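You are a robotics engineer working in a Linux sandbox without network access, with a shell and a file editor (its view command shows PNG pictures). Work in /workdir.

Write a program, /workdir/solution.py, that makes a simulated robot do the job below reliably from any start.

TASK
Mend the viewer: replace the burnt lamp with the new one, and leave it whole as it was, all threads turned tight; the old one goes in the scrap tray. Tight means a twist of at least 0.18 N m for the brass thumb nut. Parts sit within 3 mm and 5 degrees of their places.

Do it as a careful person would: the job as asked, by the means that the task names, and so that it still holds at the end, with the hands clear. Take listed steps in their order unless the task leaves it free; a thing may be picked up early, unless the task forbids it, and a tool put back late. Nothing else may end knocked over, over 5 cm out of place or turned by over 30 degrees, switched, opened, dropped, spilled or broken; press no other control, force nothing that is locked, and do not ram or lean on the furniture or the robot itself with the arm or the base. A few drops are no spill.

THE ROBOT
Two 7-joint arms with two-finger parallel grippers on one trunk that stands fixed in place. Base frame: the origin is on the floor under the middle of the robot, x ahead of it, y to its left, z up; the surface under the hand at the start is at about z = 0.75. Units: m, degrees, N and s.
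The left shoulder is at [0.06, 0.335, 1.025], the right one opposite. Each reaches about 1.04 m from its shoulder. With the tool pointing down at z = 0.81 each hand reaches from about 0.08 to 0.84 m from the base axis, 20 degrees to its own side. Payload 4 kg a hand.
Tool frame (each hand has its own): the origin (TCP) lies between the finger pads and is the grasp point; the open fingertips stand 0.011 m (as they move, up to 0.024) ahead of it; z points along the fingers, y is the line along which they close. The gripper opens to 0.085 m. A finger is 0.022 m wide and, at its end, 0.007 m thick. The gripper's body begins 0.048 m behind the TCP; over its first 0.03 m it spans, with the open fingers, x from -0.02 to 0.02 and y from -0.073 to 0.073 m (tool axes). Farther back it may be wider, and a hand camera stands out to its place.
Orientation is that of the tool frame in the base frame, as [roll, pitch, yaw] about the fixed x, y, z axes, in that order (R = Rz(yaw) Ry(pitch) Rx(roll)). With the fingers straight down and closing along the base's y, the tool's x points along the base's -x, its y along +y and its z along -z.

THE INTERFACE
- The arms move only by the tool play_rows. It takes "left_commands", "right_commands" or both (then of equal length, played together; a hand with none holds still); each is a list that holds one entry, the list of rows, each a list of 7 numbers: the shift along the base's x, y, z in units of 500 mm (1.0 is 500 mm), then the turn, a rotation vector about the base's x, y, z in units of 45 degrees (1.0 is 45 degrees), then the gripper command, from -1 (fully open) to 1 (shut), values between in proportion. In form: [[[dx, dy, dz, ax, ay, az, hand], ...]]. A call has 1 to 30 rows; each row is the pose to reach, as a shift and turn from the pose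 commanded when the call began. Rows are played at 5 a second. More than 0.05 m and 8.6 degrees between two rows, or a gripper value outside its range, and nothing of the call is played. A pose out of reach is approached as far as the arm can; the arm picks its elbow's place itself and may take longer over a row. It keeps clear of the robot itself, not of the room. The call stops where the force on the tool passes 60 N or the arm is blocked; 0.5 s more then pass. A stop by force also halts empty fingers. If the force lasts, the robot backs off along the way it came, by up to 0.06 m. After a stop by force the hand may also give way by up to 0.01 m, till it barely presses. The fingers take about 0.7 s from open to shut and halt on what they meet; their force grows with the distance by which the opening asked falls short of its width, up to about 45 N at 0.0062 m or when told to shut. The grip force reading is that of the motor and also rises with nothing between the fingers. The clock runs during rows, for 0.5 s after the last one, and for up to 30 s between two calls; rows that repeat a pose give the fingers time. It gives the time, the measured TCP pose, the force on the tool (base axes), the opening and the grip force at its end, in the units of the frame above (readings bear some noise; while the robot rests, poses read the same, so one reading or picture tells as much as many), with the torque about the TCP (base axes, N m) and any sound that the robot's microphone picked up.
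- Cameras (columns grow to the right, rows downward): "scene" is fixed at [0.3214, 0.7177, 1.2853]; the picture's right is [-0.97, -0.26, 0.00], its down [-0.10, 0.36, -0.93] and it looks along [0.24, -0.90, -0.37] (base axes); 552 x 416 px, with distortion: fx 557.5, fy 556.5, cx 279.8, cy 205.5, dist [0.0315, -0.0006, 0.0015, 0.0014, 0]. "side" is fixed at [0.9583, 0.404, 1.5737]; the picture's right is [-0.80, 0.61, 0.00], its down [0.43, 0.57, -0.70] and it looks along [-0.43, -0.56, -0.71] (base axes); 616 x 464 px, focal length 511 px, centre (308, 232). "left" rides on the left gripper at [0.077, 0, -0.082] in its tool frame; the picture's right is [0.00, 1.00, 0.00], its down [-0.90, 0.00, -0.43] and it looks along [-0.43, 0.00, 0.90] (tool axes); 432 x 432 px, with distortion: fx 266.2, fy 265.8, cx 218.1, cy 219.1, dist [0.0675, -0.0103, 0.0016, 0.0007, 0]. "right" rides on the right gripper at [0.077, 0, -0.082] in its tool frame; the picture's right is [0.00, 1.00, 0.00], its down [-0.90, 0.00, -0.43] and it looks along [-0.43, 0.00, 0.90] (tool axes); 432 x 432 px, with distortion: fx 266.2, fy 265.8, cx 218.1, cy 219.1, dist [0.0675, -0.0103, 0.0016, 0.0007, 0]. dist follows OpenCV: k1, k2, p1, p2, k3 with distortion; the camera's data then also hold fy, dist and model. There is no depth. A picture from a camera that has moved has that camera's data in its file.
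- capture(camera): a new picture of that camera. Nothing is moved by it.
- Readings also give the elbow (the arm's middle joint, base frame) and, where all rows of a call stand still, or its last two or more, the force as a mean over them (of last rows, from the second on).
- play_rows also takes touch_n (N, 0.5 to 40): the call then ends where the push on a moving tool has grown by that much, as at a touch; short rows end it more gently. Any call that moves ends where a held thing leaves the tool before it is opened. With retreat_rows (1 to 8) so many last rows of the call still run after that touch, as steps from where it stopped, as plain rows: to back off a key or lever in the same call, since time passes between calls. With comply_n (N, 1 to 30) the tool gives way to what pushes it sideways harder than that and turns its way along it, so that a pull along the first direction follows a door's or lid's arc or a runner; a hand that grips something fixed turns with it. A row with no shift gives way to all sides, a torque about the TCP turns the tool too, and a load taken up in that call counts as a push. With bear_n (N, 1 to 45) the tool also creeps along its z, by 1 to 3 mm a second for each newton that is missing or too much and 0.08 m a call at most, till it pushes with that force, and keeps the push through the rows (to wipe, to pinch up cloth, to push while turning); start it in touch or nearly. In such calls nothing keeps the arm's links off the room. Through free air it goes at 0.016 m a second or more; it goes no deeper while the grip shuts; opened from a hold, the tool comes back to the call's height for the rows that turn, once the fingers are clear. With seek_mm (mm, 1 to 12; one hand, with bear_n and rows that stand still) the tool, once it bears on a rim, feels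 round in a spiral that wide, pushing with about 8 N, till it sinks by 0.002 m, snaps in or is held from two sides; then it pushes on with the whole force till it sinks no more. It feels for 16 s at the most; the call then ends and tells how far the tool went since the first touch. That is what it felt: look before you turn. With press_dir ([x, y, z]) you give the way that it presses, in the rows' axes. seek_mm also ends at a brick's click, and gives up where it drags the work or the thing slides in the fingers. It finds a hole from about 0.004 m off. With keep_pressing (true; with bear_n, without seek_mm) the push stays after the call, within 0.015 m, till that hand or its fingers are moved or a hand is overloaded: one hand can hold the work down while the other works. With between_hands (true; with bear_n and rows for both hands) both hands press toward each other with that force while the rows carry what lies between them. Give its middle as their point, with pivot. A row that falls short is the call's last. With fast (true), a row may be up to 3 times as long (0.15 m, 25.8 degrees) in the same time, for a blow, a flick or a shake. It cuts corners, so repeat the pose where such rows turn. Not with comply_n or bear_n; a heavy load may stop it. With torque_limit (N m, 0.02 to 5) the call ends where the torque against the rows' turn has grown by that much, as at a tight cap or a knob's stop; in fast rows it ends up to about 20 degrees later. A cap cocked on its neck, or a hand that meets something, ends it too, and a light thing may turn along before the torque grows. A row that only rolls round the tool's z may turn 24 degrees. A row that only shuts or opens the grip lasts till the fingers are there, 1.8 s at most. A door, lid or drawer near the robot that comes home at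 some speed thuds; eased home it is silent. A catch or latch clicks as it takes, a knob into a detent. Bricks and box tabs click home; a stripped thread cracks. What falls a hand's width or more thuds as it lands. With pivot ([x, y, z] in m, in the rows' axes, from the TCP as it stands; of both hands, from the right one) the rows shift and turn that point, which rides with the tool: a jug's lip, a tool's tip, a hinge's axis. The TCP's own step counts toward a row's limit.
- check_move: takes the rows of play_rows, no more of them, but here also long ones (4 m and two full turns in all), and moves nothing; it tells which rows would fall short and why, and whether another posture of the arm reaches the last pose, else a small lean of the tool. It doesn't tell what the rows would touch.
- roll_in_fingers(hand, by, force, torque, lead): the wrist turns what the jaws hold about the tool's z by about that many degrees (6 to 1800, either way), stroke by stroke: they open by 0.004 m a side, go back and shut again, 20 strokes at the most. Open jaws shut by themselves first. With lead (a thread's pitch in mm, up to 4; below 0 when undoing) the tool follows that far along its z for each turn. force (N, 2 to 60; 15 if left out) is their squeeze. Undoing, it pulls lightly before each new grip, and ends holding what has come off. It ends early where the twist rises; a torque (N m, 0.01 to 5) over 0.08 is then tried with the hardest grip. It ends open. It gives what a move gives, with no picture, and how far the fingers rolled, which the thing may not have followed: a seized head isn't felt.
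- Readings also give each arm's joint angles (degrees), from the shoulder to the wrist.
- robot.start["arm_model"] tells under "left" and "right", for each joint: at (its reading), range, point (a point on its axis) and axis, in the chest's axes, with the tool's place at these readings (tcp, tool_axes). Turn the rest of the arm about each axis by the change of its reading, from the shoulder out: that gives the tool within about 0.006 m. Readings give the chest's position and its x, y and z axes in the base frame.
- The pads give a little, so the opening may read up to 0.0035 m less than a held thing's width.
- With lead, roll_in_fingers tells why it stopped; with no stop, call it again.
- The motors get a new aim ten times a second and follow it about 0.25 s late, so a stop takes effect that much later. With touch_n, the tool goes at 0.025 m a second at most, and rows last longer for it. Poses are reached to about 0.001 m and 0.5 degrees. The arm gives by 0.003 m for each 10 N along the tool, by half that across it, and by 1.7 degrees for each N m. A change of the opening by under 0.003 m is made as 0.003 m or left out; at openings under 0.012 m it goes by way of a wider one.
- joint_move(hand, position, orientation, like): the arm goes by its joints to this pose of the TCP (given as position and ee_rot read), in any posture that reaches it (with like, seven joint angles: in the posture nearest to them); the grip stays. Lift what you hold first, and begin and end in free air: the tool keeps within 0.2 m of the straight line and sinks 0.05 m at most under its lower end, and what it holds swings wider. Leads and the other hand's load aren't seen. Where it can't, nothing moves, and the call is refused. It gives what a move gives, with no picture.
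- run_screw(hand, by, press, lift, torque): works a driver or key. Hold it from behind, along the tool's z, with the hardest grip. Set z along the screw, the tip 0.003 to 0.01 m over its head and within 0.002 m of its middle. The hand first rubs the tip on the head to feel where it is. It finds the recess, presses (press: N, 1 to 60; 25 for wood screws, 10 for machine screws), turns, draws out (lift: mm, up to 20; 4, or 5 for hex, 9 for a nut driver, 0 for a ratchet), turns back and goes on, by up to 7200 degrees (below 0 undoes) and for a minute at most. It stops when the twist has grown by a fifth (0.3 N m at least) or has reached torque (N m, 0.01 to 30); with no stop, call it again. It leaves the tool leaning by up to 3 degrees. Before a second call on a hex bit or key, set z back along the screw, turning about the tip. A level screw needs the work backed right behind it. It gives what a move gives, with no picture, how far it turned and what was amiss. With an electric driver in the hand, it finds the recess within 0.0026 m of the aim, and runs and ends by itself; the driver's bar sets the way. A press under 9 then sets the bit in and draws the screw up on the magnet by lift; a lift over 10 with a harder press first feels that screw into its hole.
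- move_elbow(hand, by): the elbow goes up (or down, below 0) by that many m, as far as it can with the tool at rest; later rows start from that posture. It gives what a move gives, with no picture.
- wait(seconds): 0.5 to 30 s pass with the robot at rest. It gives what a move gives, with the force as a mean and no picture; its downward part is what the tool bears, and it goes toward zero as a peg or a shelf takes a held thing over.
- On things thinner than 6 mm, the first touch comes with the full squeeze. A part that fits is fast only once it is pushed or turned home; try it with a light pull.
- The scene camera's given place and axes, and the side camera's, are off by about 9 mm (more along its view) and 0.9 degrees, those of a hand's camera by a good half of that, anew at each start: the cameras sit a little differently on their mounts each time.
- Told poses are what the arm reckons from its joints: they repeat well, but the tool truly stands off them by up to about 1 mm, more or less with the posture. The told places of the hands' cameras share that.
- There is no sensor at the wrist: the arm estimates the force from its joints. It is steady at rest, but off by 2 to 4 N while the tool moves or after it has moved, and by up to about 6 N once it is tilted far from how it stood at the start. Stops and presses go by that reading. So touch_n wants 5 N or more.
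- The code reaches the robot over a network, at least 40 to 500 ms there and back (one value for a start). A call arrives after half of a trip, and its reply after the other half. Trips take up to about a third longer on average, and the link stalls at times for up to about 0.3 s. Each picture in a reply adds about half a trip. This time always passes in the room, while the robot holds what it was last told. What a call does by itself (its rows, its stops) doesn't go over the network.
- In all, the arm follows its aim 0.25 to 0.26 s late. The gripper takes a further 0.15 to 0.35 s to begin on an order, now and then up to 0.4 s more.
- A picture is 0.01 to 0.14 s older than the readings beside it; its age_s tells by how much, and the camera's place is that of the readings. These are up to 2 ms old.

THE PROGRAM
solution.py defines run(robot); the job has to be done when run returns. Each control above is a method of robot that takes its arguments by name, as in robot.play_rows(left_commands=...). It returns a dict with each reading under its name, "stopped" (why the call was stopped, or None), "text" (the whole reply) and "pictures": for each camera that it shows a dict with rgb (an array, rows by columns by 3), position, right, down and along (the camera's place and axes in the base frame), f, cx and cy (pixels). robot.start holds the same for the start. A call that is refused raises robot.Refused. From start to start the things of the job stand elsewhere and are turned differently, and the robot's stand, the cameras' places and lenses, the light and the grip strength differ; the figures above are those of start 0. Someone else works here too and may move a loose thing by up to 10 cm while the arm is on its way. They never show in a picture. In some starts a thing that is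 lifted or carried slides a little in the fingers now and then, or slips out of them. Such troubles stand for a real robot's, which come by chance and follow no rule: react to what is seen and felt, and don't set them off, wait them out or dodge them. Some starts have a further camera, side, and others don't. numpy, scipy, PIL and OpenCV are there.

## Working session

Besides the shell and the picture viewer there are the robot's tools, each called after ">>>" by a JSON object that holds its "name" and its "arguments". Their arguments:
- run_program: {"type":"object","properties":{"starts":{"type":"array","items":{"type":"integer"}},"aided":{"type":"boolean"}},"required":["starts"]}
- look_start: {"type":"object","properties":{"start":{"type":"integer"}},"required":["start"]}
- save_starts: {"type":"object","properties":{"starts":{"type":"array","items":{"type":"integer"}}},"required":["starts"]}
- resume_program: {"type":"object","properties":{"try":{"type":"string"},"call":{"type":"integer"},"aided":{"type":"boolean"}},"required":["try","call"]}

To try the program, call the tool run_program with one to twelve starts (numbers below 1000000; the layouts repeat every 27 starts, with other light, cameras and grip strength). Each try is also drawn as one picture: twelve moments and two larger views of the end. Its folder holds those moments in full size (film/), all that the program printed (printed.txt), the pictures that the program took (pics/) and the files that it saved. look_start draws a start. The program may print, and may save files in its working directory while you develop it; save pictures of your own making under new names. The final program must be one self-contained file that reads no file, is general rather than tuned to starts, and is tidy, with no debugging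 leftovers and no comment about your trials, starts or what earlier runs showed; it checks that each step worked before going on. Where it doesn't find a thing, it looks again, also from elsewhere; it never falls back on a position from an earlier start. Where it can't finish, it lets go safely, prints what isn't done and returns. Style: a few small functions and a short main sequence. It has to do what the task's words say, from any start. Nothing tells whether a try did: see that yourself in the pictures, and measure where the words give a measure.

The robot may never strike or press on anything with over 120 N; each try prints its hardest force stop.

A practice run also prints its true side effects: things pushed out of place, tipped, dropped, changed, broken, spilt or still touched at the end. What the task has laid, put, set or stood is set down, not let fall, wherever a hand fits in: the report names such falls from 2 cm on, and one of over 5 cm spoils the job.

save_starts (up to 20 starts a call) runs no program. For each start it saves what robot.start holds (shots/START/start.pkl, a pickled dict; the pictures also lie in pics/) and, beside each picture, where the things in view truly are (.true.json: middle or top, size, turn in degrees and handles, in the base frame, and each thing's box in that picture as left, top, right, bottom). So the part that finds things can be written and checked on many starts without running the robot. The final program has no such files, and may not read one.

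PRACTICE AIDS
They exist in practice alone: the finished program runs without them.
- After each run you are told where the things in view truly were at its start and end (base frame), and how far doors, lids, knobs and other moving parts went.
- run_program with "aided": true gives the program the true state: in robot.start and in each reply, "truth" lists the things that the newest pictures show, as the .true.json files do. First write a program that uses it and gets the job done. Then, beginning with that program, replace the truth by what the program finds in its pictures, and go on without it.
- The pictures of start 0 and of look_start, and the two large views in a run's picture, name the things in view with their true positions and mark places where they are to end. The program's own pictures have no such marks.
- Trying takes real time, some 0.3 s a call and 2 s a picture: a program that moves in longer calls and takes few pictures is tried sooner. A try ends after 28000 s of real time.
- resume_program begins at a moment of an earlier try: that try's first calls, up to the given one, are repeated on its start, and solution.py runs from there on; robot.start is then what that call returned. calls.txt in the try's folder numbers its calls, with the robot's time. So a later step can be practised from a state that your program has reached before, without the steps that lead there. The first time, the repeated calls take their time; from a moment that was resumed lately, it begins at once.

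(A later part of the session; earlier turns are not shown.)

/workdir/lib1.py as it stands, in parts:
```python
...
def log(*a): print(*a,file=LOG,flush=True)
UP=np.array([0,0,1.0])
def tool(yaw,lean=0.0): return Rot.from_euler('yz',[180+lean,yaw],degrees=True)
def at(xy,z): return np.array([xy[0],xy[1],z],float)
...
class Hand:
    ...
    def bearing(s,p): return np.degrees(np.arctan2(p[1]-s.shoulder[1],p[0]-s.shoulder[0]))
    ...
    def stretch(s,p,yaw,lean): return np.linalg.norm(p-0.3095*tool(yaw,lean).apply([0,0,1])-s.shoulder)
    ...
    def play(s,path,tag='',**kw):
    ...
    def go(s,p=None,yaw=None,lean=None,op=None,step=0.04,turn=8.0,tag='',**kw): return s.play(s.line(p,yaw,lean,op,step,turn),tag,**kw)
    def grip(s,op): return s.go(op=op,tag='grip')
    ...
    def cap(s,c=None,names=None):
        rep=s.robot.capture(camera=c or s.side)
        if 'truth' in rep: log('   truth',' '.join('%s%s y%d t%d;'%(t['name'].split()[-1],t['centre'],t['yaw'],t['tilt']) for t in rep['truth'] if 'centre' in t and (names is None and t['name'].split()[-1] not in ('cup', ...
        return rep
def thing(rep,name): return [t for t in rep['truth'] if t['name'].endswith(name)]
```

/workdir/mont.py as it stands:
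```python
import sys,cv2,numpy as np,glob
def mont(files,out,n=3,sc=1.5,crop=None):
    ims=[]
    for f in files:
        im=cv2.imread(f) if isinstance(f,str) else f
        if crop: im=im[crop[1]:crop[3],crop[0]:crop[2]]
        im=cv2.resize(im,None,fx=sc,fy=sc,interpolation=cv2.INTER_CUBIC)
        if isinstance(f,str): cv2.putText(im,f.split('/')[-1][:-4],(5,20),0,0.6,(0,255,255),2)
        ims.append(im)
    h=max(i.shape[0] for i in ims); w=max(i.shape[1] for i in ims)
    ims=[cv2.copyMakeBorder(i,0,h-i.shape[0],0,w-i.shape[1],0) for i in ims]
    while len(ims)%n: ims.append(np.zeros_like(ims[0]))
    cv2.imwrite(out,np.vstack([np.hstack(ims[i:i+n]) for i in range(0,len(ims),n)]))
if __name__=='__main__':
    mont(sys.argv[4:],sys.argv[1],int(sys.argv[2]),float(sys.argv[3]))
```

```bash
cd /workdir; P=runs/007_start10/pics; python3 mont.py v/a.jpg 4 1.1 $P/{110,112,121,125,128,144,162,165,167,176,180,185}_left.png;  python3 mont.py v/b.jpg 4 1.1 $P/{194,198,201,203,205,208,095,099}_left.png; ls $P | grep -E "^0.*png" | tr '\n' ' '; grep -n "left the tool" runs/007_start10/log.txt | cut -c1-500; grep -B3 "left the tool" runs/007_start10/log.txt | cut -c1-150
```

```text
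11:l          t 228.8 (1.4) aim [0.62 0.28 0.97] y90 l0 err [-30.3 -69.4   0. ] rerr [ 0.   0.2 -3.3] F [-0.2 -1.   0.4] T [ 0.04 -0.08  0.03] gap 0.0000 26 J [26, 36, 24, 71, -14, 75, 91] stopped in row 5 (left hand): the held thing left the tool; the commanded pose is now the measured one stopped in row 5 (left hand): the held thing left the tool; the commanded pose is now the measured one
l lift     t 226.2 (1.3) aim [0.525 0.071 0.955] y80 l0 err [0.  0.1 0.3] rerr [0.2 0.2 0. ] F [-0.1 -1.9 -2.1] T [ 0.29 -0.02 -0.05] gap 0.0340 36 J 
   truth bridge[0.525, 0.071, 0.931] y-100 t0;
l          t 227.4 (1.2) aim [0.525 0.071 0.97 ] y80 l0 err [ 0.1 -0.1 -0.7] rerr [0.2 0.2 0.1] F [ 0.2 -0.5 -1.6] T [0.06 0.03 0.02] gap 0.0340 37 J 
l          t 228.8 (1.4) aim [0.62 0.28 0.97] y90 l0 err [-30.3 -69.4   0. ] rerr [ 0.   0.2 -3.3] F [-0.2 -1.   0.4] T [ 0.04 -0.08  0.03] gap 0.0000[ WARN:0@0.043] global loadsave.cpp:275 findDecoder imread_('runs/007_start10/pics/095_left.png'): can't open/read file: check file path/integrity
Traceback (most recent call last):
  File "/workdir/mont.py", line 15, in <module>
    mont(sys.argv[4:],sys.argv[1],int(sys.argv[2]),float(sys.argv[3]))
    ~~~~^^^^^^^^^^^^^^^^^^^^^^^^^^^^^^^^^^^^^^^^^^^^^^^^^^^^^^^^^^^^^^
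  File "/workdir/mont.py", line 7, in mont
    im=cv2.resize(im,None,fx=sc,fy=sc,interpolation=cv2.INTER_CUBIC)
cv2.error: OpenCV(4.12.0) /io/opencv/modules/imgproc/src/resize.cpp:4208: error: (-215:Assertion failed) !ssize.empty() in function 'resize'
```

View /workdir/v/a.jpg

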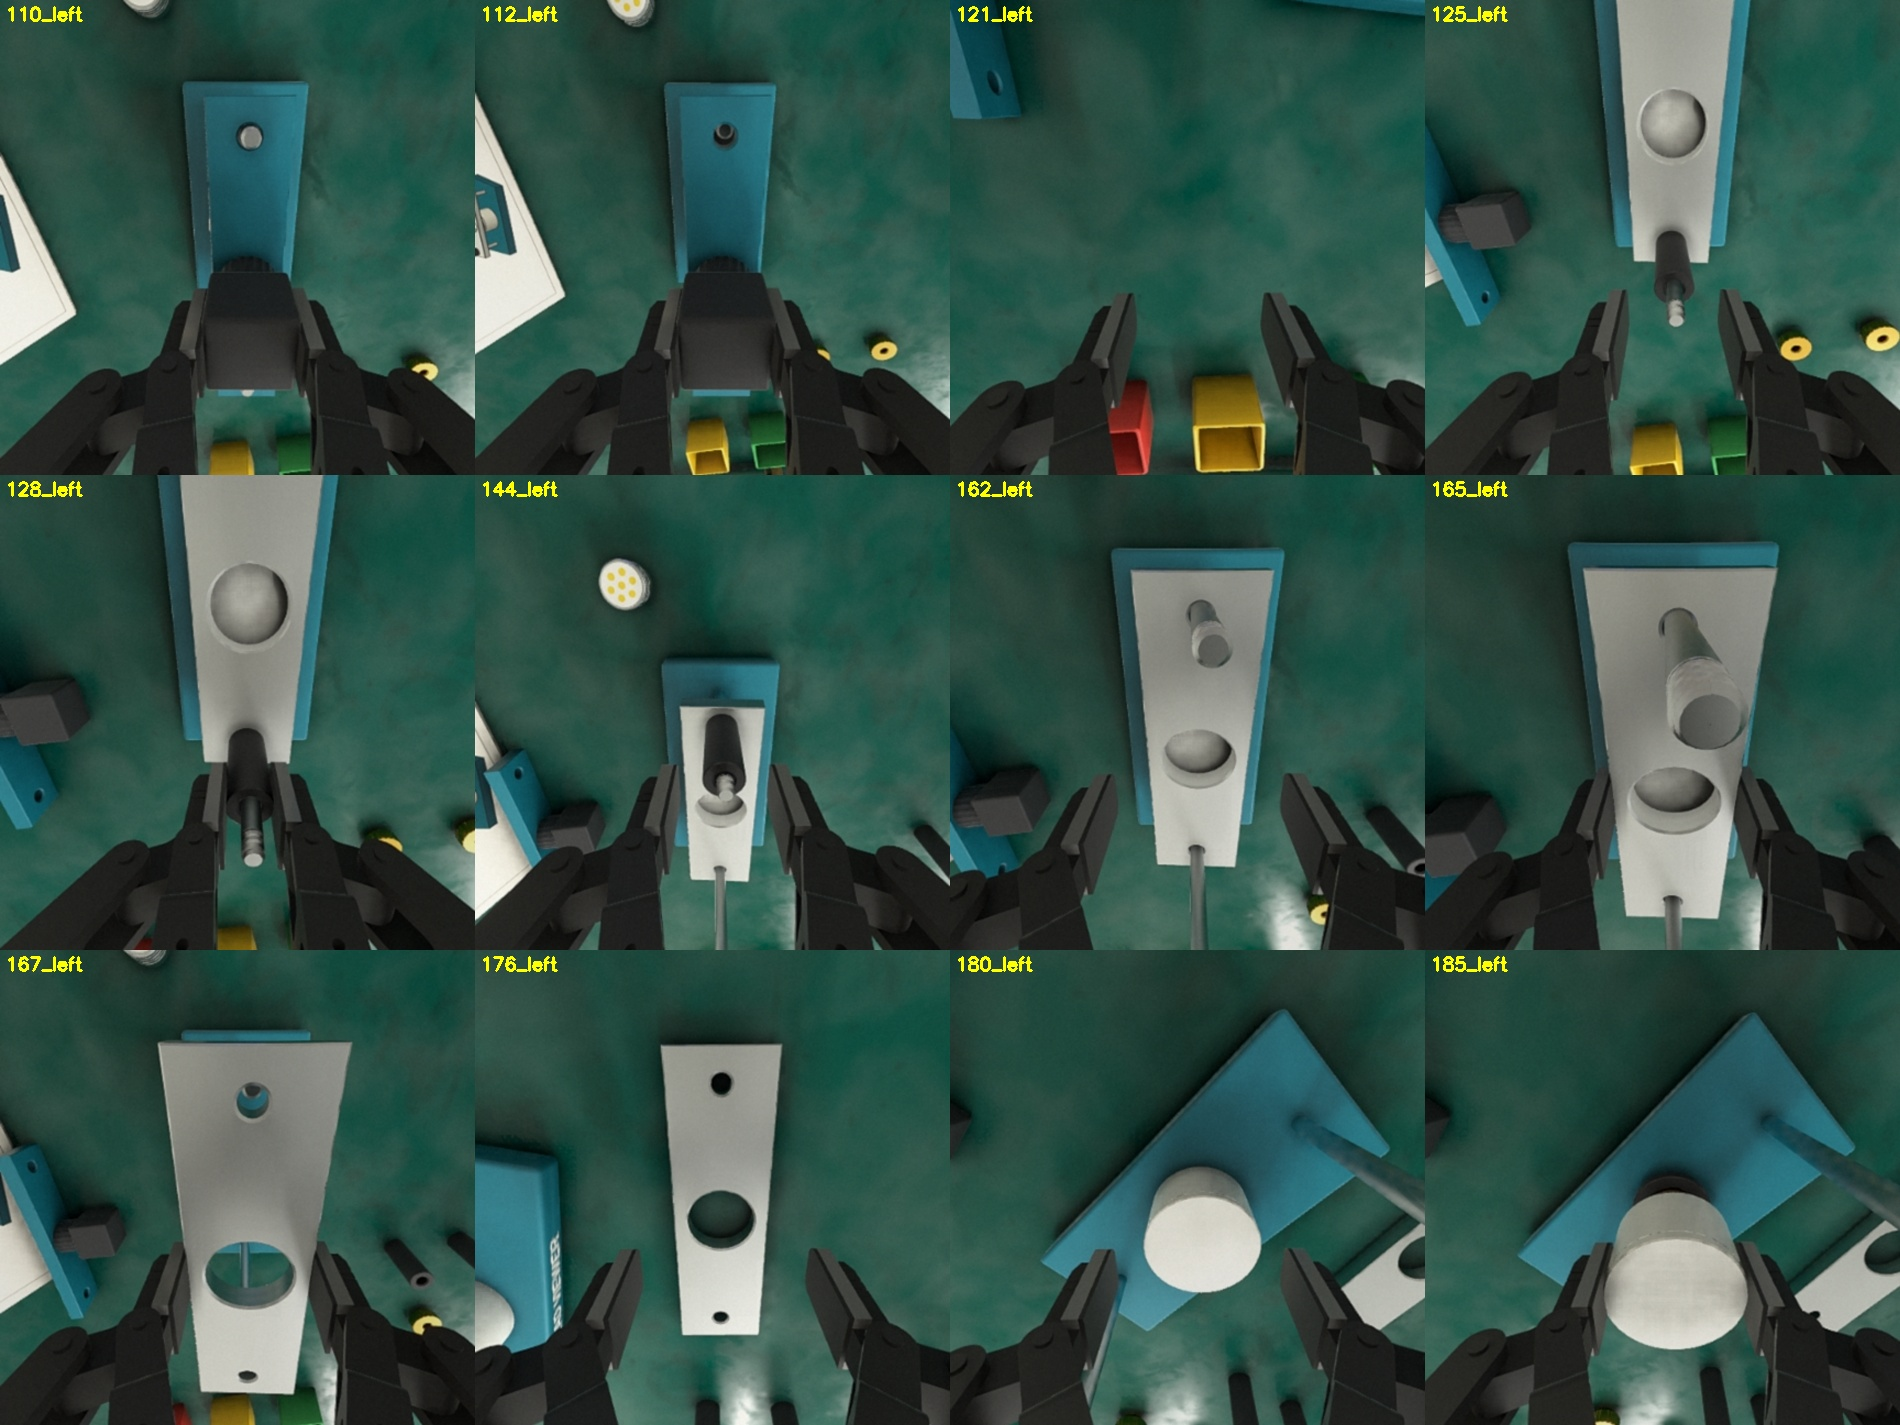

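```bash
cd /workdir; P=runs/007_start10/pics; Q=runs/006_start10/pics; ls $Q | grep png | tr '\n' ' '; python3 - <<'E'
from mont import mont
P='runs/007_start10/pics/'; import glob
q=sorted(glob.glob('runs/006_start10/pics/*_left.png'))
mont([P+'%d_left.png'%i for i in (194,198,203,205,208,139)]+[q[-4],q[-2]],'v/b.jpg',4,2,(110,130,330,400))
E
```

```text
000_left.png 000_right.png 000_scene.png 000_side.png 031_left.png 038_left.png 041_left.png 046_left.png 048_left.png 051_left.png 077_left.png 083_left.png 089_left.png 092_left.png 097_left.png 099_left.png 101_left.png 103_scene.png 
```

View /workdir/v/b.jpg

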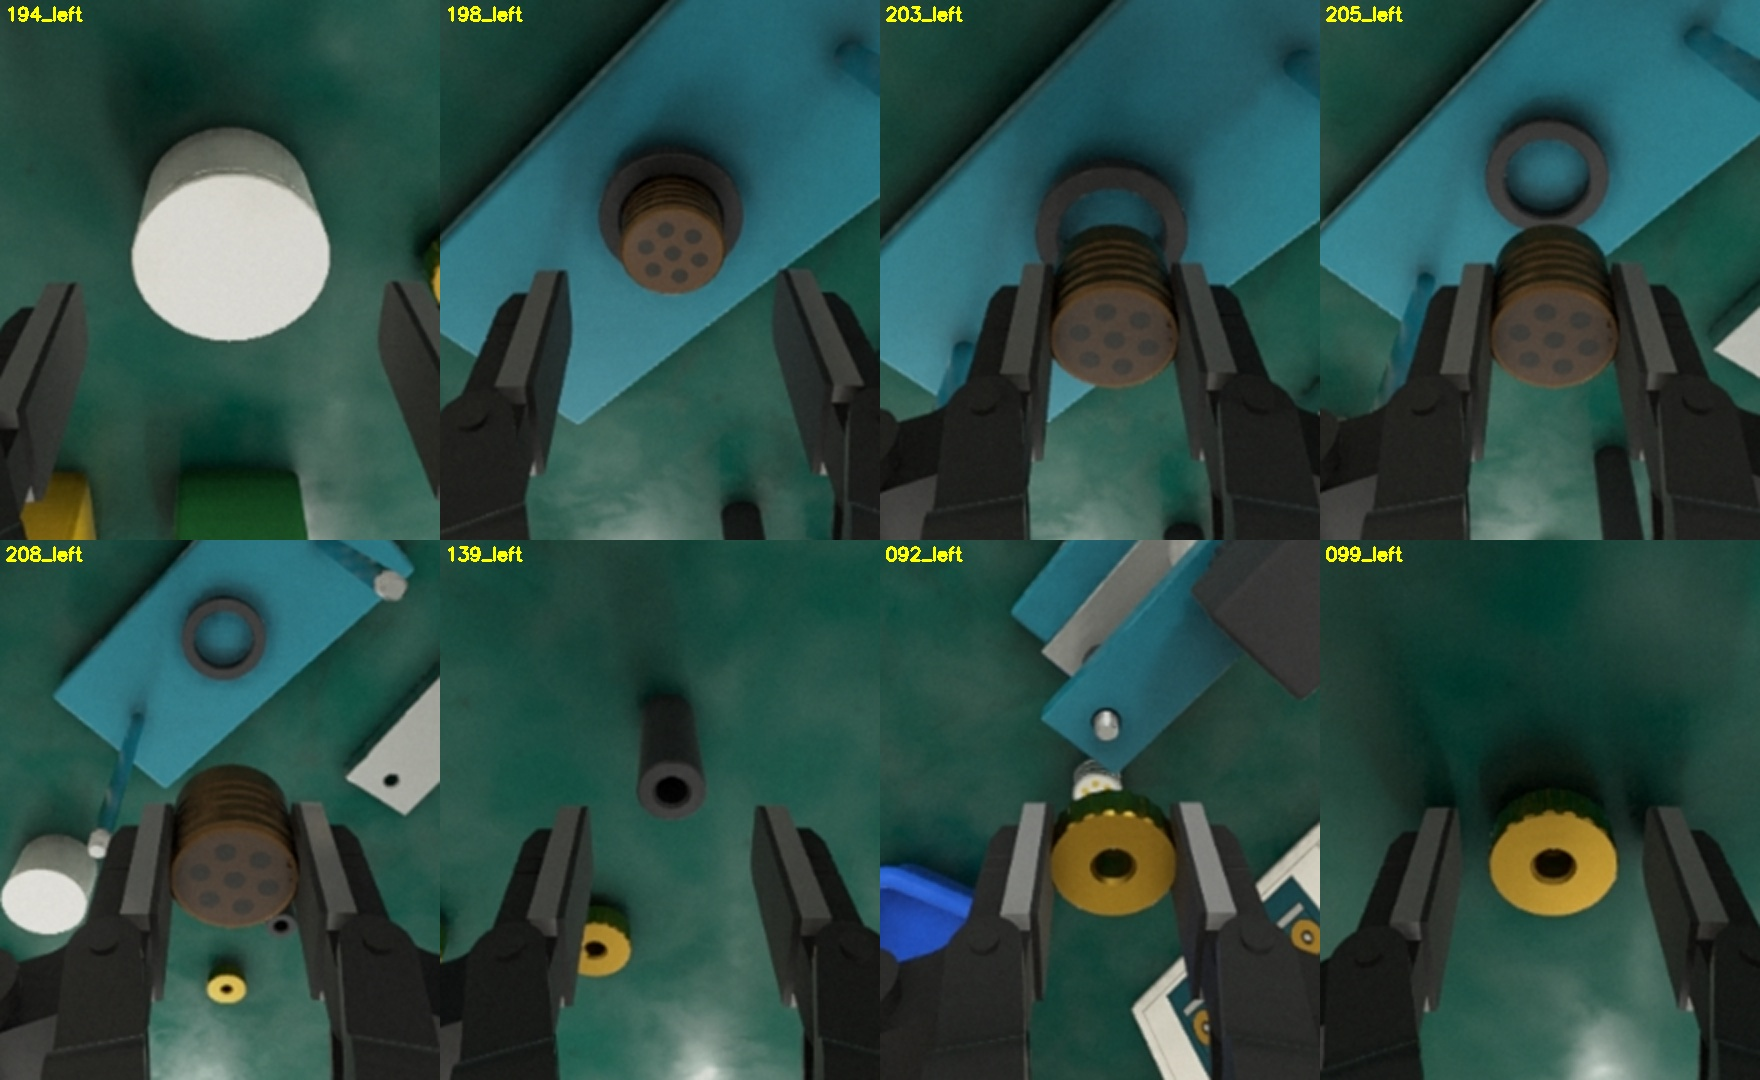

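```bash
cd /workdir; cat lib1.py > solution.py; cat >> solution.py <<'E'
PAD=0.012
def tcp(g,yaw,lean): return g-PAD*tool(yaw,lean).apply([0,0,1])
def arc(H,n,z0,z1,y0,y1,lean,op,turn=None):
    turn=turn or (23 if lean==0 else 8.4)
    m=int(np.ceil(abs(y1-y0)/turn))
    return [(tcp(at(n,z0+(z1-z0)*k/m),y0+(y1-y0)*k/m,lean),y0+(y1-y0)*k/m,lean,op) for k in range(1,m+1)]
def plan(H,n):
    a=H.bearing(n); best=None
    for lean in (0,-10,-15,-20,-25,-30):
        w=[w for w in range(0,160,2) if H.stretch(tcp(at(n,0.908),a+180+w,lean),a+180+w,lean)<0.722]
        w=max(w) if w else 0
        if best is None or w>best[1]+8: best=(lean,w)
    lean,w=best; mid=a+180*H.sign
    return lean,mid-w,mid+w
def run(robot):
    v=thing(robot.start,'base')[0]; key=round(v['centre'][0]*1000)
    V={525:(0,0.0015,0),488:(0.001,0.0015,0),552:(0.0015,0.0015,0),583:(0.002,0.0015,0),560:(0,0.0005,0),487:(0,0.003,0),478:(0.001,0.0015,1),587:(0.003,0.0015,0),
       664:(0,0.0015,0),672:(0,0.0015,0),728:(0.001,0.0015,0),635:(0,0.0015,1)}[key]
    off,press,regrip=V
    side='left' if v['centre'][1]>-0.02 else 'right'
    H=Hand(robot,side); R=Hand(robot,'right' if side=='left' else 'left')
    R.go(np.array([0.24,0.30*R.sign,1.2]),R.sign*40)
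    n=sorted([np.array(t['centre']) for t in thing(robot.start,'nut')],key=lambda p:-np.linalg.norm(p-H.shoulder))[0]
    lean,lo,hi=plan(H,n); log('plan',V,lean,lo,hi)
    z=0.882+0.003+0.0105*np.cos(np.radians(lean))+0.011*abs(np.sin(np.radians(lean))); z00=z
    mid=(lo+hi)/2
    H.go(H.aim*[1,1,0]+[0,0,1.05],mid,lean,0.04)
    H.go(tcp(at(n,0.945),mid,lean)); H.cap(names=['nut']); H.go(tcp(at(n,z),mid,lean),step=0.02)
    H.play(arc(H,n,z,z,mid,lo,lean,0.04)); H.grip(0); H.cap(names=['nut'])
    for k in range(8): H.play(arc(H,n,z,z,lo+2*k,lo+2*k+2,lean,0),'break')
    H.cap(names=['nut'])
    turned=16; start=lo+16
    while True:
        z1=z+0.00125*(hi-start)/360
        H.play([(H.aim,H.yaw,lean,0)]+arc(H,n,z,z1,start,hi,lean,0),'turn'); turned+=hi-start; z=z1; start=lo
        if turned>1850:
            z0=H.pos[2]; H.go(H.aim+UP*0.004,tag='pull %d'%turned); H.cap(names=['nut'])
            if H.pos[2]-z0>0.0028: break
            H.go(H.aim-UP*0.004)
        if turned>3000: return
        H.play([(H.aim,H.yaw,lean,0.04)]+arc(H,n,z,z,hi,lo,lean,0.04),'back')
    H.go(H.aim+UP*0.006); H.cap(names=['nut'])
    zc=z00+0.007
    m=n+[off,0,0]
    H.go(tcp(at(m,zc+0.005),hi,lean))
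    for dz in (0.003,0.002,0.001,0,-press): H.go(tcp(at(m,zc+dz),hi,lean),tag='down')
    H.cap(names=['nut']); z=zc-press
    if regrip: H.grip(0.04); H.cap(names=['nut']); H.grip(0); H.cap(names=['nut'])
    turned=0
    while turned<3200:
        z1=max(z00,z-0.00125*(hi-lo)/360)
        ok=H.play([(H.aim,H.yaw,lean,0)]+arc(H,n if turned else m,z,z1,hi,lo,lean,0),'tight',torque_limit=0.25); z=z1
        if turned==0:
            H.cap(names=['nut']); H.go(H.aim+UP*0.004,tag='pull'); H.go(H.aim-UP*0.004)
        turned+=hi-H.yaw; log('turned',turned)
        if not ok: break
        H.play([(H.aim,H.yaw,lean,0.04)]+arc(H,n,z,z,lo,hi,lean,0.04),'back')
    H.cap(names=['nut'])
    H.grip(0.04); H.play(arc(H,n,z,z,H.yaw,mid+50,lean,0.04),'back'); H.grip(0); H.cap(names=['nut'])
    for k in range(20):
        H.play(arc(H,n,z,z,H.yaw,H.yaw-(1 if k<6 else 3),lean,0),'step')
        if k%5==4: H.cap(names=['nut'])
    H.grip(0.04); H.go(H.aim+UP*0.03); H.cap()
E
```

```text
(no output)
```

>>> {"name": "run_program", "arguments": {"starts": [10,12,7,6,18,16,17,22,4,5,1,13], "aided": true}}

```text
start 10: the program ran to its end; ended at 147 s after 82 calls; force stops 0; side effects: none; picture: runs/008_start10/film.png
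truly, at the start (base frame, m): viewer base middle [0.525, 0.071, 0.821], turned -100.0 degrees; lamp middle [0.562, -0.086, 0.763], turned 131.0 degrees; white diffuser middle [0.525, 0.071, 0.79], turned -100.0 degrees; stage plate middle [0.525, 0.071, 0.814], turned -100.0 degrees; camera bridge middle [0.525, 0.071, 0.901], turned -100.0 degrees; black spacer sleeve middle [0.537, 0.14, 0.845], turned -100.0 degrees; black spacer sleeve middle [0.512, 0.002, 0.845], turned -100.0 degrees; brass thumb nut middle [0.537, 0.14, 0.889], turned -100.0 degrees; brass thumb nut middle [0.512, 0.002, 0.889], turned -100.0 degrees; scrap tray top [0.52, -0.265, 0.753], turned 90.0 degrees; scrap tray middle [0.52, -0.265, 0.77], turned -90.0 degrees
truly, at the end (base frame, m): viewer base middle [0.524, 0.071, 0.821], turned -100.0 degrees; lamp middle [0.562, -0.086, 0.763], turned 131.0 degrees; white diffuser middle [0.524, 0.071, 0.79], turned -100.0 degrees; stage plate middle [0.524, 0.071, 0.814], turned -100.0 degrees; camera bridge middle [0.525, 0.071, 0.901], turned -100.0 degrees; black spacer sleeve middle [0.537, 0.14, 0.845], turned -100.0 degrees; black spacer sleeve middle [0.512, 0.002, 0.845], turned -100.0 degrees; brass thumb nut middle [0.537, 0.14, 0.889], turned -100.0 degrees; brass thumb nut middle [0.512, 0.002, 0.895], turned -164.0 degrees; scrap tray top [0.52, -0.265, 0.753], turned 90.0 degrees; leaflet middle [0.807, -0.055, 0.883], turned -93.0 degrees; scrap tray middle [0.52, -0.265, 0.77], turned -90.0 degrees

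start 12: the program ran to its end; ended at 221 s after 92 calls; force stops 0; side effects: none; picture: runs/008_start12/film.png
truly, at the start (base frame, m): viewer base middle [0.488, 0.062, 0.821], turned -88.0 degrees; lamp middle [0.721, 0.161, 0.763], turned 169.0 degrees; white diffuser middle [0.488, 0.062, 0.79], turned -88.0 degrees; stage plate middle [0.488, 0.062, 0.814], turned -88.0 degrees; camera bridge middle [0.488, 0.062, 0.901], turned -88.0 degrees; black spacer sleeve middle [0.485, 0.132, 0.845], turned -88.0 degrees; black spacer sleeve middle [0.491, -0.008, 0.845], turned -88.0 degrees; brass thumb nut middle [0.485, 0.132, 0.889], turned -88.0 degrees; brass thumb nut middle [0.491, -0.008, 0.889], turned -88.0 degrees; scrap tray top [0.702, -0.034, 0.753], turned 76.0 degrees
truly, at the end (base frame, m): viewer base middle [0.488, 0.062, 0.821], turned -87.0 degrees; lamp middle [0.721, 0.161, 0.763], turned 169.0 degrees; white diffuser middle [0.489, 0.061, 0.79], turned -87.0 degrees; stage plate middle [0.489, 0.061, 0.814], turned -87.0 degrees; camera bridge middle [0.489, 0.061, 0.901], turned -87.0 degrees; black spacer sleeve middle [0.485, 0.131, 0.845], turned -87.0 degrees; black spacer sleeve middle [0.492, -0.009, 0.845], turned -87.0 degrees; brass thumb nut middle [0.485, 0.131, 0.889], turned -87.0 degrees; brass thumb nut middle [0.492, -0.008, 0.889], turned -119.0 degrees; scrap tray top [0.702, -0.034, 0.753], turned 76.0 degrees; scrap tray middle [0.702, -0.034, 0.77], turned -104.0 degrees; leaflet middle [0.923, 0.003, 0.883], turned -97.0 degrees

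start 7: the program crashed; ended at 207 s after 63 calls; force stops 0; side effects: none; picture: runs/008_start7/film.png
truly, at the start (base frame, m): viewer base middle [0.552, 0.067, 0.821], turned -81.0 degrees; lamp middle [0.741, 0.07, 0.763], turned 169.0 degrees; white diffuser middle [0.552, 0.067, 0.79], turned -81.0 degrees; stage plate middle [0.552, 0.067, 0.814], turned -81.0 degrees; camera bridge middle [0.552, 0.067, 0.901], turned -81.0 degrees; black spacer sleeve middle [0.541, 0.136, 0.845], turned -81.0 degrees; black spacer sleeve middle [0.564, -0.002, 0.845], turned -81.0 degrees; brass thumb nut middle [0.541, 0.136, 0.889], turned -81.0 degrees; brass thumb nut middle [0.564, -0.002, 0.889], turned -81.0 degrees; scrap tray top [0.52, -0.215, 0.753], turned 90.0 degrees; scrap tray middle [0.52, -0.215, 0.77], turned -90.0 degrees
truly, at the end (base frame, m): viewer base middle [0.552, 0.067, 0.821], turned -81.0 degrees; lamp middle [0.741, 0.07, 0.763], turned 169.0 degrees; white diffuser middle [0.552, 0.067, 0.79], turned -81.0 degrees; stage plate middle [0.552, 0.067, 0.814], turned -81.0 degrees; camera bridge middle [0.552, 0.067, 0.901], turned -81.0 degrees; black spacer sleeve middle [0.541, 0.136, 0.845], turned -81.0 degrees; black spacer sleeve middle [0.564, -0.002, 0.845], turned -81.0 degrees; brass thumb nut middle [0.541, 0.136, 0.889], turned -81.0 degrees; brass thumb nut middle [0.564, -0.002, 0.889], turned -86.0 degrees; scrap tray top [0.52, -0.215, 0.753], turned 90.0 degrees; scrap tray middle [0.52, -0.215, 0.77], turned -90.0 degrees; leaflet middle [0.892, 0.104, 0.883], turned -93.0 degrees
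Traceback (most recent call last):
  File "solution.py", line 117, in run
    H.grip(0.04); H.play(arc(H,n,z,z,H.yaw,mid+50,lean,0.04),'back'); H.grip(0); H.cap(names=['nut'])
                  ~~~~~~^^^^^^^^^^^^^^^^^^^^^^^^^^^^^^^^^^^^^^^^^^^^
  File "solution.py", line 36, in play
    rep=s.robot.play_rows(**{s.side+'_commands':[rows]},**kw); s.read(rep)
Refused: row 1 steps farther than a row can; nothing moved

start 6: the program crashed; ended at 120 s after 49 calls; force stops 0; side effects: ls nut1 is still touched; picture: runs/008_start6/film.png
truly, at the start (base frame, m): viewer base middle [0.583, 0.149, 0.821], turned -81.0 degrees; lamp middle [0.426, 0.11, 0.763], turned -47.0 degrees; white diffuser middle [0.583, 0.149, 0.79], turned -81.0 degrees; stage plate middle [0.583, 0.149, 0.814], turned -81.0 degrees; camera bridge middle [0.583, 0.149, 0.901], turned -81.0 degrees; black spacer sleeve middle [0.572, 0.219, 0.845], turned -81.0 degrees; black spacer sleeve middle [0.593, 0.08, 0.845], turned -81.0 degrees; brass thumb nut middle [0.572, 0.219, 0.889], turned -81.0 degrees; brass thumb nut middle [0.593, 0.08, 0.889], turned -81.0 degrees; scrap tray top [0.602, -0.117, 0.753], turned 82.0 degrees; scrap tray middle [0.602, -0.117, 0.77], turned -98.0 degrees
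truly, at the end (base frame, m): viewer base middle [0.583, 0.149, 0.821], turned -81.0 degrees; lamp middle [0.426, 0.11, 0.763], turned -47.0 degrees; white diffuser middle [0.583, 0.149, 0.79], turned -81.0 degrees; stage plate middle [0.583, 0.149, 0.814], turned -81.0 degrees; camera bridge middle [0.583, 0.15, 0.901], turned -81.0 degrees; black spacer sleeve middle [0.572, 0.219, 0.845], turned -81.0 degrees; black spacer sleeve middle [0.594, 0.08, 0.845], turned -81.0 degrees; brass thumb nut middle [0.572, 0.218, 0.889], turned -81.0 degrees; brass thumb nut middle [0.593, 0.08, 0.896], turned 14.0 degrees; scrap tray top [0.602, -0.117, 0.753], turned 82.0 degrees; scrap tray middle [0.602, -0.117, 0.77], turned -98.0 degrees; leaflet middle [0.867, -0.088, 0.883], turned -85.0 degrees
Traceback (most recent call last):
  File "solution.py", line 115, in run
    H.play([(H.aim,H.yaw,lean,0.04)]+arc(H,n,z,z,lo,hi,lean,0.04),'back')
    ~~~~~~^^^^^^^^^^^^^^^^^^^^^^^^^^^^^^^^^^^^^^^^^^^^^^^^^^^^^^^^^^^^^^^
  File "solution.py", line 36, in play
    rep=s.robot.play_rows(**{s.side+'_commands':[rows]},**kw); s.read(rep)
Refused: row 2 steps farther than a row can; nothing moved

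start 18: the program ran to its end; ended at 244 s after 97 calls; force stops 0; side effects: none; picture: runs/008_start18/film.png
truly, at the start (base frame, m): viewer base middle [0.56, 0.072, 0.821], turned -63.0 degrees; lamp middle [0.712, 0.029, 0.763], turned 94.0 degrees; white diffuser middle [0.56, 0.072, 0.79], turned -63.0 degrees; stage plate middle [0.56, 0.072, 0.814], turned -63.0 degrees; camera bridge middle [0.56, 0.072, 0.901], turned -63.0 degrees; black spacer sleeve middle [0.529, 0.135, 0.845], turned -63.0 degrees; black spacer sleeve middle [0.592, 0.01, 0.845], turned -63.0 degrees; brass thumb nut middle [0.529, 0.135, 0.889], turned -63.0 degrees; brass thumb nut middle [0.592, 0.01, 0.889], turned -63.0 degrees; scrap tray top [0.67, -0.215, 0.753], turned 90.0 degrees
truly, at the end (base frame, m): viewer base middle [0.561, 0.072, 0.821], turned -63.0 degrees; lamp middle [0.712, 0.029, 0.763], turned 94.0 degrees; white diffuser middle [0.561, 0.072, 0.79], turned -63.0 degrees; stage plate middle [0.561, 0.072, 0.814], turned -63.0 degrees; camera bridge middle [0.561, 0.072, 0.901], turned -63.0 degrees; black spacer sleeve middle [0.529, 0.135, 0.845], turned -63.0 degrees; black spacer sleeve middle [0.592, 0.01, 0.845], turned -63.0 degrees; brass thumb nut middle [0.529, 0.135, 0.889], turned -63.0 degrees; brass thumb nut middle [0.592, 0.01, 0.889], turned -150.0 degrees; scrap tray top [0.67, -0.215, 0.753], turned 90.0 degrees; scrap tray middle [0.67, -0.215, 0.77], turned -90.0 degrees; leaflet middle [0.95, -0.045, 0.883], turned -81.0 degrees

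start 16: the program ran to its end; ended at 240 s after 92 calls; force stops 0; side effects: none; picture: runs/008_start16/film.png
truly, at the start (base frame, m): viewer base middle [0.487, 0.061, 0.821], turned -50.0 degrees; lamp middle [0.7, 0.058, 0.763], turned -68.0 degrees; white diffuser middle [0.487, 0.061, 0.79], turned -50.0 degrees; stage plate middle [0.487, 0.061, 0.814], turned -50.0 degrees; camera bridge middle [0.487, 0.061, 0.901], turned -50.0 degrees; black spacer sleeve middle [0.442, 0.114, 0.845], turned -50.0 degrees; black spacer sleeve middle [0.532, 0.007, 0.845], turned -50.0 degrees; brass thumb nut middle [0.442, 0.114, 0.889], turned -50.0 degrees; brass thumb nut middle [0.532, 0.007, 0.889], turned -50.0 degrees; scrap tray top [0.687, -0.116, 0.753], turned -113.0 degrees; green catch cup middle [0.515, 0.435, 0.771], turned -90.0 degrees; scrap tray middle [0.687, -0.116, 0.77], turned 67.0 degrees
truly, at the end (base frame, m): viewer base middle [0.487, 0.06, 0.821], turned -50.0 degrees; lamp middle [0.7, 0.058, 0.763], turned -68.0 degrees; white diffuser middle [0.487, 0.06, 0.79], turned -50.0 degrees; stage plate middle [0.487, 0.06, 0.814], turned -50.0 degrees; camera bridge middle [0.487, 0.06, 0.901], turned -50.0 degrees; black spacer sleeve middle [0.442, 0.114, 0.845], turned -50.0 degrees; black spacer sleeve middle [0.532, 0.007, 0.845], turned -50.0 degrees; brass thumb nut middle [0.442, 0.114, 0.889], turned -50.0 degrees; brass thumb nut middle [0.532, 0.007, 0.889], turned -72.0 degrees; scrap tray top [0.687, -0.116, 0.753], turned -113.0 degrees; scrap tray middle [0.687, -0.116, 0.77], turned 67.0 degrees; leaflet middle [0.917, -0.072, 0.883], turned -93.0 degrees

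start 17: the program ran to its end; ended at 232 s after 98 calls; force stops 0; side effects: none; picture: runs/008_start17/film.png
truly, at the start (base frame, m): viewer base middle [0.478, 0.044, 0.821], turned -44.0 degrees; lamp middle [0.716, 0.107, 0.763], turned -93.0 degrees; white diffuser middle [0.478, 0.044, 0.79], turned -44.0 degrees; stage plate middle [0.478, 0.044, 0.814], turned -44.0 degrees; camera bridge middle [0.478, 0.044, 0.901], turned -44.0 degrees; black spacer sleeve middle [0.427, 0.092, 0.845], turned -44.0 degrees; black spacer sleeve middle [0.528, -0.005, 0.845], turned -44.0 degrees; brass thumb nut middle [0.427, 0.092, 0.889], turned -44.0 degrees; brass thumb nut middle [0.528, -0.005, 0.889], turned -44.0 degrees; scrap tray top [0.713, -0.004, 0.753], turned -101.0 degrees
truly, at the end (base frame, m): viewer base middle [0.478, 0.043, 0.821], turned -44.0 degrees; lamp middle [0.716, 0.107, 0.763], turned -93.0 degrees; white diffuser middle [0.478, 0.043, 0.79], turned -44.0 degrees; stage plate middle [0.478, 0.043, 0.814], turned -44.0 degrees; camera bridge middle [0.478, 0.044, 0.901], turned -43.0 degrees; black spacer sleeve middle [0.427, 0.092, 0.845], turned -44.0 degrees; black spacer sleeve middle [0.529, -0.005, 0.845], turned -44.0 degrees; brass thumb nut middle [0.427, 0.092, 0.889], turned -44.0 degrees; brass thumb nut middle [0.528, -0.005, 0.889], turned -78.0 degrees; scrap tray top [0.713, -0.004, 0.753], turned -101.0 degrees; scrap tray middle [0.713, -0.004, 0.77], turned 79.0 degrees; leaflet middle [0.932, 0.156, 0.883], turned -98.0 degrees

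start 22: the program crashed; ended at 120 s after 49 calls; force stops 0; side effects: ls nut1 is still touched; picture: runs/008_start22/film.png
truly, at the start (base frame, m): viewer base middle [0.587, 0.062, 0.821], turned -99.0 degrees; lamp middle [0.733, 0.229, 0.763], turned 102.0 degrees; white diffuser middle [0.587, 0.062, 0.79], turned -99.0 degrees; stage plate middle [0.587, 0.062, 0.814], turned -99.0 degrees; camera bridge middle [0.587, 0.062, 0.901], turned -99.0 degrees; black spacer sleeve middle [0.598, 0.131, 0.845], turned -99.0 degrees; black spacer sleeve middle [0.576, -0.007, 0.845], turned -99.0 degrees; brass thumb nut middle [0.598, 0.131, 0.889], turned -99.0 degrees; brass thumb nut middle [0.576, -0.007, 0.889], turned -99.0 degrees; scrap tray top [0.658, -0.158, 0.753], turned -112.0 degrees
truly, at the end (base frame, m): viewer base middle [0.587, 0.062, 0.821], turned -99.0 degrees; lamp middle [0.733, 0.229, 0.763], turned 102.0 degrees; white diffuser middle [0.587, 0.062, 0.79], turned -99.0 degrees; stage plate middle [0.587, 0.062, 0.814], turned -99.0 degrees; camera bridge middle [0.587, 0.062, 0.901], turned -99.0 degrees; black spacer sleeve middle [0.598, 0.131, 0.845], turned -99.0 degrees; black spacer sleeve middle [0.576, -0.007, 0.845], turned -99.0 degrees; brass thumb nut middle [0.599, 0.131, 0.889], turned -99.0 degrees; brass thumb nut middle [0.576, -0.007, 0.896], turned 2.0 degrees; scrap tray top [0.658, -0.158, 0.753], turned -112.0 degrees; scrap tray middle [0.658, -0.158, 0.77], turned 68.0 degrees; leaflet middle [0.975, 0.053, 0.883], turned -75.0 degrees
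Traceback (most recent call last):
  File "solution.py", line 115, in run
    H.play([(H.aim,H.yaw,lean,0.04)]+arc(H,n,z,z,lo,hi,lean,0.04),'back')
    ~~~~~~^^^^^^^^^^^^^^^^^^^^^^^^^^^^^^^^^^^^^^^^^^^^^^^^^^^^^^^^^^^^^^^
  File "solution.py", line 36, in play
    rep=s.robot.play_rows(**{s.side+'_commands':[rows]},**kw); s.read(rep)
Refused: row 2 steps farther than a row can; nothing moved

start 4: the program crashed; ended at 12 s after 6 calls; force stops 0; side effects: none; picture: runs/008_start4/film.png
truly, at the start (base frame, m): viewer base middle [0.664, -0.021, 0.821], turned -171.0 degrees; lamp middle [0.76, 0.163, 0.763], turned 111.0 degrees; white diffuser middle [0.664, -0.021, 0.79], turned -171.0 degrees; stage plate middle [0.664, -0.021, 0.814], turned -171.0 degrees; camera bridge middle [0.664, -0.021, 0.901], turned -171.0 degrees; black spacer sleeve middle [0.733, -0.01, 0.845], turned -171.0 degrees; black spacer sleeve middle [0.594, -0.031, 0.845], turned -171.0 degrees; brass thumb nut middle [0.733, -0.01, 0.889], turned -171.0 degrees; brass thumb nut middle [0.594, -0.031, 0.889], turned -171.0 degrees; scrap tray top [0.57, -0.265, 0.753], turned 90.0 degrees; scrap tray middle [0.57, -0.265, 0.77], turned -90.0 degrees
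truly, at the end (base frame, m): viewer base middle [0.664, -0.021, 0.821], turned -171.0 degrees; lamp middle [0.76, 0.163, 0.763], turned 111.0 degrees; white diffuser middle [0.664, -0.021, 0.79], turned -171.0 degrees; stage plate middle [0.664, -0.021, 0.814], turned -171.0 degrees; camera bridge middle [0.664, -0.021, 0.901], turned -171.0 degrees; black spacer sleeve middle [0.733, -0.01, 0.845], turned -171.0 degrees; black spacer sleeve middle [0.594, -0.031, 0.845], turned -171.0 degrees; brass thumb nut middle [0.733, -0.01, 0.889], turned -171.0 degrees; brass thumb nut middle [0.594, -0.031, 0.889], turned -171.0 degrees; scrap tray top [0.57, -0.265, 0.753], turned 90.0 degrees; scrap tray middle [0.57, -0.265, 0.77], turned -90.0 degrees; leaflet middle [0.931, 0.053, 0.883], turned -87.0 degrees
Traceback (most recent call last):
  File "solution.py", line 87, in run
    H.play(arc(H,n,z,z,mid,lo,lean,0.04)); H.grip(0); H.cap(names=['nut'])
    ~~~~~~^^^^^^^^^^^^^^^^^^^^^^^^^^^^^^^
  File "solution.py", line 36, in play
    rep=s.robot.play_rows(**{s.side+'_commands':[rows]},**kw); s.read(rep)
Refused: row 1 steps farther than a row can; nothing moved

start 5: the program crashed; ended at 12 s after 6 calls; force stops 0; side effects: none; picture: runs/008_start5/film.png
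truly, at the start (base frame, m): viewer base middle [0.672, -0.024, 0.821], turned -109.0 degrees; lamp middle [0.548, -0.014, 0.763], turned -68.0 degrees; white diffuser middle [0.672, -0.024, 0.79], turned -109.0 degrees; stage plate middle [0.672, -0.024, 0.814], turned -109.0 degrees; camera bridge middle [0.672, -0.024, 0.901], turned -109.0 degrees; black spacer sleeve middle [0.695, 0.042, 0.845], turned -109.0 degrees; black spacer sleeve middle [0.65, -0.091, 0.845], turned -109.0 degrees; brass thumb nut middle [0.695, 0.042, 0.889], turned -109.0 degrees; brass thumb nut middle [0.65, -0.091, 0.889], turned -109.0 degrees; scrap tray top [0.523, -0.156, 0.753], turned -87.0 degrees; scrap tray middle [0.523, -0.156, 0.77], turned 93.0 degrees
truly, at the end (base frame, m): viewer base middle [0.672, -0.024, 0.821], turned -109.0 degrees; lamp middle [0.548, -0.014, 0.763], turned -68.0 degrees; white diffuser middle [0.672, -0.024, 0.79], turned -109.0 degrees; stage plate middle [0.672, -0.024, 0.814], turned -109.0 degrees; camera bridge middle [0.672, -0.024, 0.901], turned -109.0 degrees; black spacer sleeve middle [0.695, 0.042, 0.845], turned -109.0 degrees; black spacer sleeve middle [0.65, -0.091, 0.845], turned -109.0 degrees; brass thumb nut middle [0.695, 0.042, 0.889], turned -109.0 degrees; brass thumb nut middle [0.65, -0.091, 0.889], turned -109.0 degrees; scrap tray top [0.523, -0.156, 0.753], turned -87.0 degrees; scrap tray middle [0.523, -0.156, 0.77], turned 93.0 degrees; leaflet middle [0.864, -0.092, 0.883], turned -88.0 degrees
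Traceback (most recent call last):
  File "solution.py", line 87, in run
    H.play(arc(H,n,z,z,mid,lo,lean,0.04)); H.grip(0); H.cap(names=['nut'])
    ~~~~~~^^^^^^^^^^^^^^^^^^^^^^^^^^^^^^^
  File "solution.py", line 36, in play
    rep=s.robot.play_rows(**{s.side+'_commands':[rows]},**kw); s.read(rep)
Refused: row 1 steps farther than a row can; nothing moved

start 1: the program crashed; ended at 12 s after 6 calls; force stops 0; side effects: none; picture: runs/008_start1/film.png
truly, at the start (base frame, m): viewer base middle [0.728, 0.145, 0.821], turned -102.0 degrees; lamp middle [0.489, 0.106, 0.763], turned 128.0 degrees; white diffuser middle [0.728, 0.145, 0.79], turned -102.0 degrees; stage plate middle [0.728, 0.145, 0.814], turned -102.0 degrees; camera bridge middle [0.728, 0.145, 0.901], turned -102.0 degrees; black spacer sleeve middle [0.742, 0.213, 0.845], turned -102.0 degrees; black spacer sleeve middle [0.713, 0.076, 0.845], turned -102.0 degrees; brass thumb nut middle [0.742, 0.213, 0.889], turned -102.0 degrees; brass thumb nut middle [0.713, 0.076, 0.889], turned -102.0 degrees; scrap tray top [0.66, -0.135, 0.753], turned -133.0 degrees; scrap tray middle [0.66, -0.135, 0.77], turned 47.0 degrees
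truly, at the end (base frame, m): viewer base middle [0.728, 0.145, 0.821], turned -102.0 degrees; lamp middle [0.489, 0.106, 0.763], turned 128.0 degrees; white diffuser middle [0.728, 0.145, 0.79], turned -102.0 degrees; stage plate middle [0.728, 0.145, 0.814], turned -102.0 degrees; camera bridge middle [0.728, 0.145, 0.901], turned -102.0 degrees; black spacer sleeve middle [0.742, 0.213, 0.845], turned -102.0 degrees; black spacer sleeve middle [0.713, 0.076, 0.845], turned -102.0 degrees; brass thumb nut middle [0.742, 0.213, 0.889], turned -102.0 degrees; brass thumb nut middle [0.713, 0.076, 0.889], turned -102.0 degrees; scrap tray top [0.66, -0.135, 0.753], turned -133.0 degrees; scrap tray middle [0.66, -0.135, 0.77], turned 47.0 degrees; leaflet middle [1.014, 0.066, 0.883], turned -94.0 degrees; green catch cup middle [0.615, 0.485, 0.771], turned -90.0 degrees; yellow catch cup middle [0.705, 0.485, 0.771], turned -90.0 degrees
Traceback (most recent call last):
  File "solution.py", line 87, in run
    H.play(arc(H,n,z,z,mid,lo,lean,0.04)); H.grip(0); H.cap(names=['nut'])
    ~~~~~~^^^^^^^^^^^^^^^^^^^^^^^^^^^^^^^
  File "solution.py", line 36, in play
    rep=s.robot.play_rows(**{s.side+'_commands':[rows]},**kw); s.read(rep)
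Refused: row 1 steps farther than a row can; nothing moved

start 13: the program crashed; ended at 11 s after 6 calls; force stops 0; side effects: none; picture: runs/008_start13/film.png
truly, at the start (base frame, m): viewer base middle [0.635, -0.006, 0.821], turned -58.0 degrees; lamp middle [0.64, 0.168, 0.763], turned 122.0 degrees; white diffuser middle [0.635, -0.006, 0.79], turned -58.0 degrees; stage plate middle [0.635, -0.006, 0.814], turned -58.0 degrees; camera bridge middle [0.635, -0.006, 0.901], turned -58.0 degrees; black spacer sleeve middle [0.598, 0.054, 0.845], turned -58.0 degrees; black spacer sleeve middle [0.672, -0.065, 0.845], turned -58.0 degrees; brass thumb nut middle [0.598, 0.054, 0.889], turned -58.0 degrees; brass thumb nut middle [0.672, -0.065, 0.889], turned -58.0 degrees; scrap tray top [0.57, -0.315, 0.753], turned 90.0 degrees
truly, at the end (base frame, m): viewer base middle [0.635, -0.006, 0.821], turned -58.0 degrees; lamp middle [0.64, 0.168, 0.763], turned 122.0 degrees; white diffuser middle [0.635, -0.006, 0.79], turned -58.0 degrees; stage plate middle [0.635, -0.006, 0.814], turned -58.0 degrees; camera bridge middle [0.635, -0.006, 0.901], turned -58.0 degrees; black spacer sleeve middle [0.598, 0.054, 0.845], turned -58.0 degrees; black spacer sleeve middle [0.672, -0.065, 0.845], turned -58.0 degrees; brass thumb nut middle [0.598, 0.054, 0.889], turned -58.0 degrees; brass thumb nut middle [0.672, -0.065, 0.889], turned -58.0 degrees; scrap tray top [0.57, -0.315, 0.753], turned 90.0 degrees; leaflet middle [0.859, -0.149, 0.883], turned -94.0 degrees; scrap tray middle [0.57, -0.315, 0.77], turned -90.0 degrees; green catch cup middle [0.565, 0.385, 0.771], turned -90.0 degrees; yellow catch cup middle [0.655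, 0.385, 0.771], turned -90.0 degrees
Traceback (most recent call last):
  File "solution.py", line 87, in run
    H.play(arc(H,n,z,z,mid,lo,lean,0.04)); H.grip(0); H.cap(names=['nut'])
    ~~~~~~^^^^^^^^^^^^^^^^^^^^^^^^^^^^^^^
  File "solution.py", line 36, in play
    rep=s.robot.play_rows(**{s.side+'_commands':[rows]},**kw); s.read(rep)
Refused: row 1 steps farther than a row can; nothing moved
```

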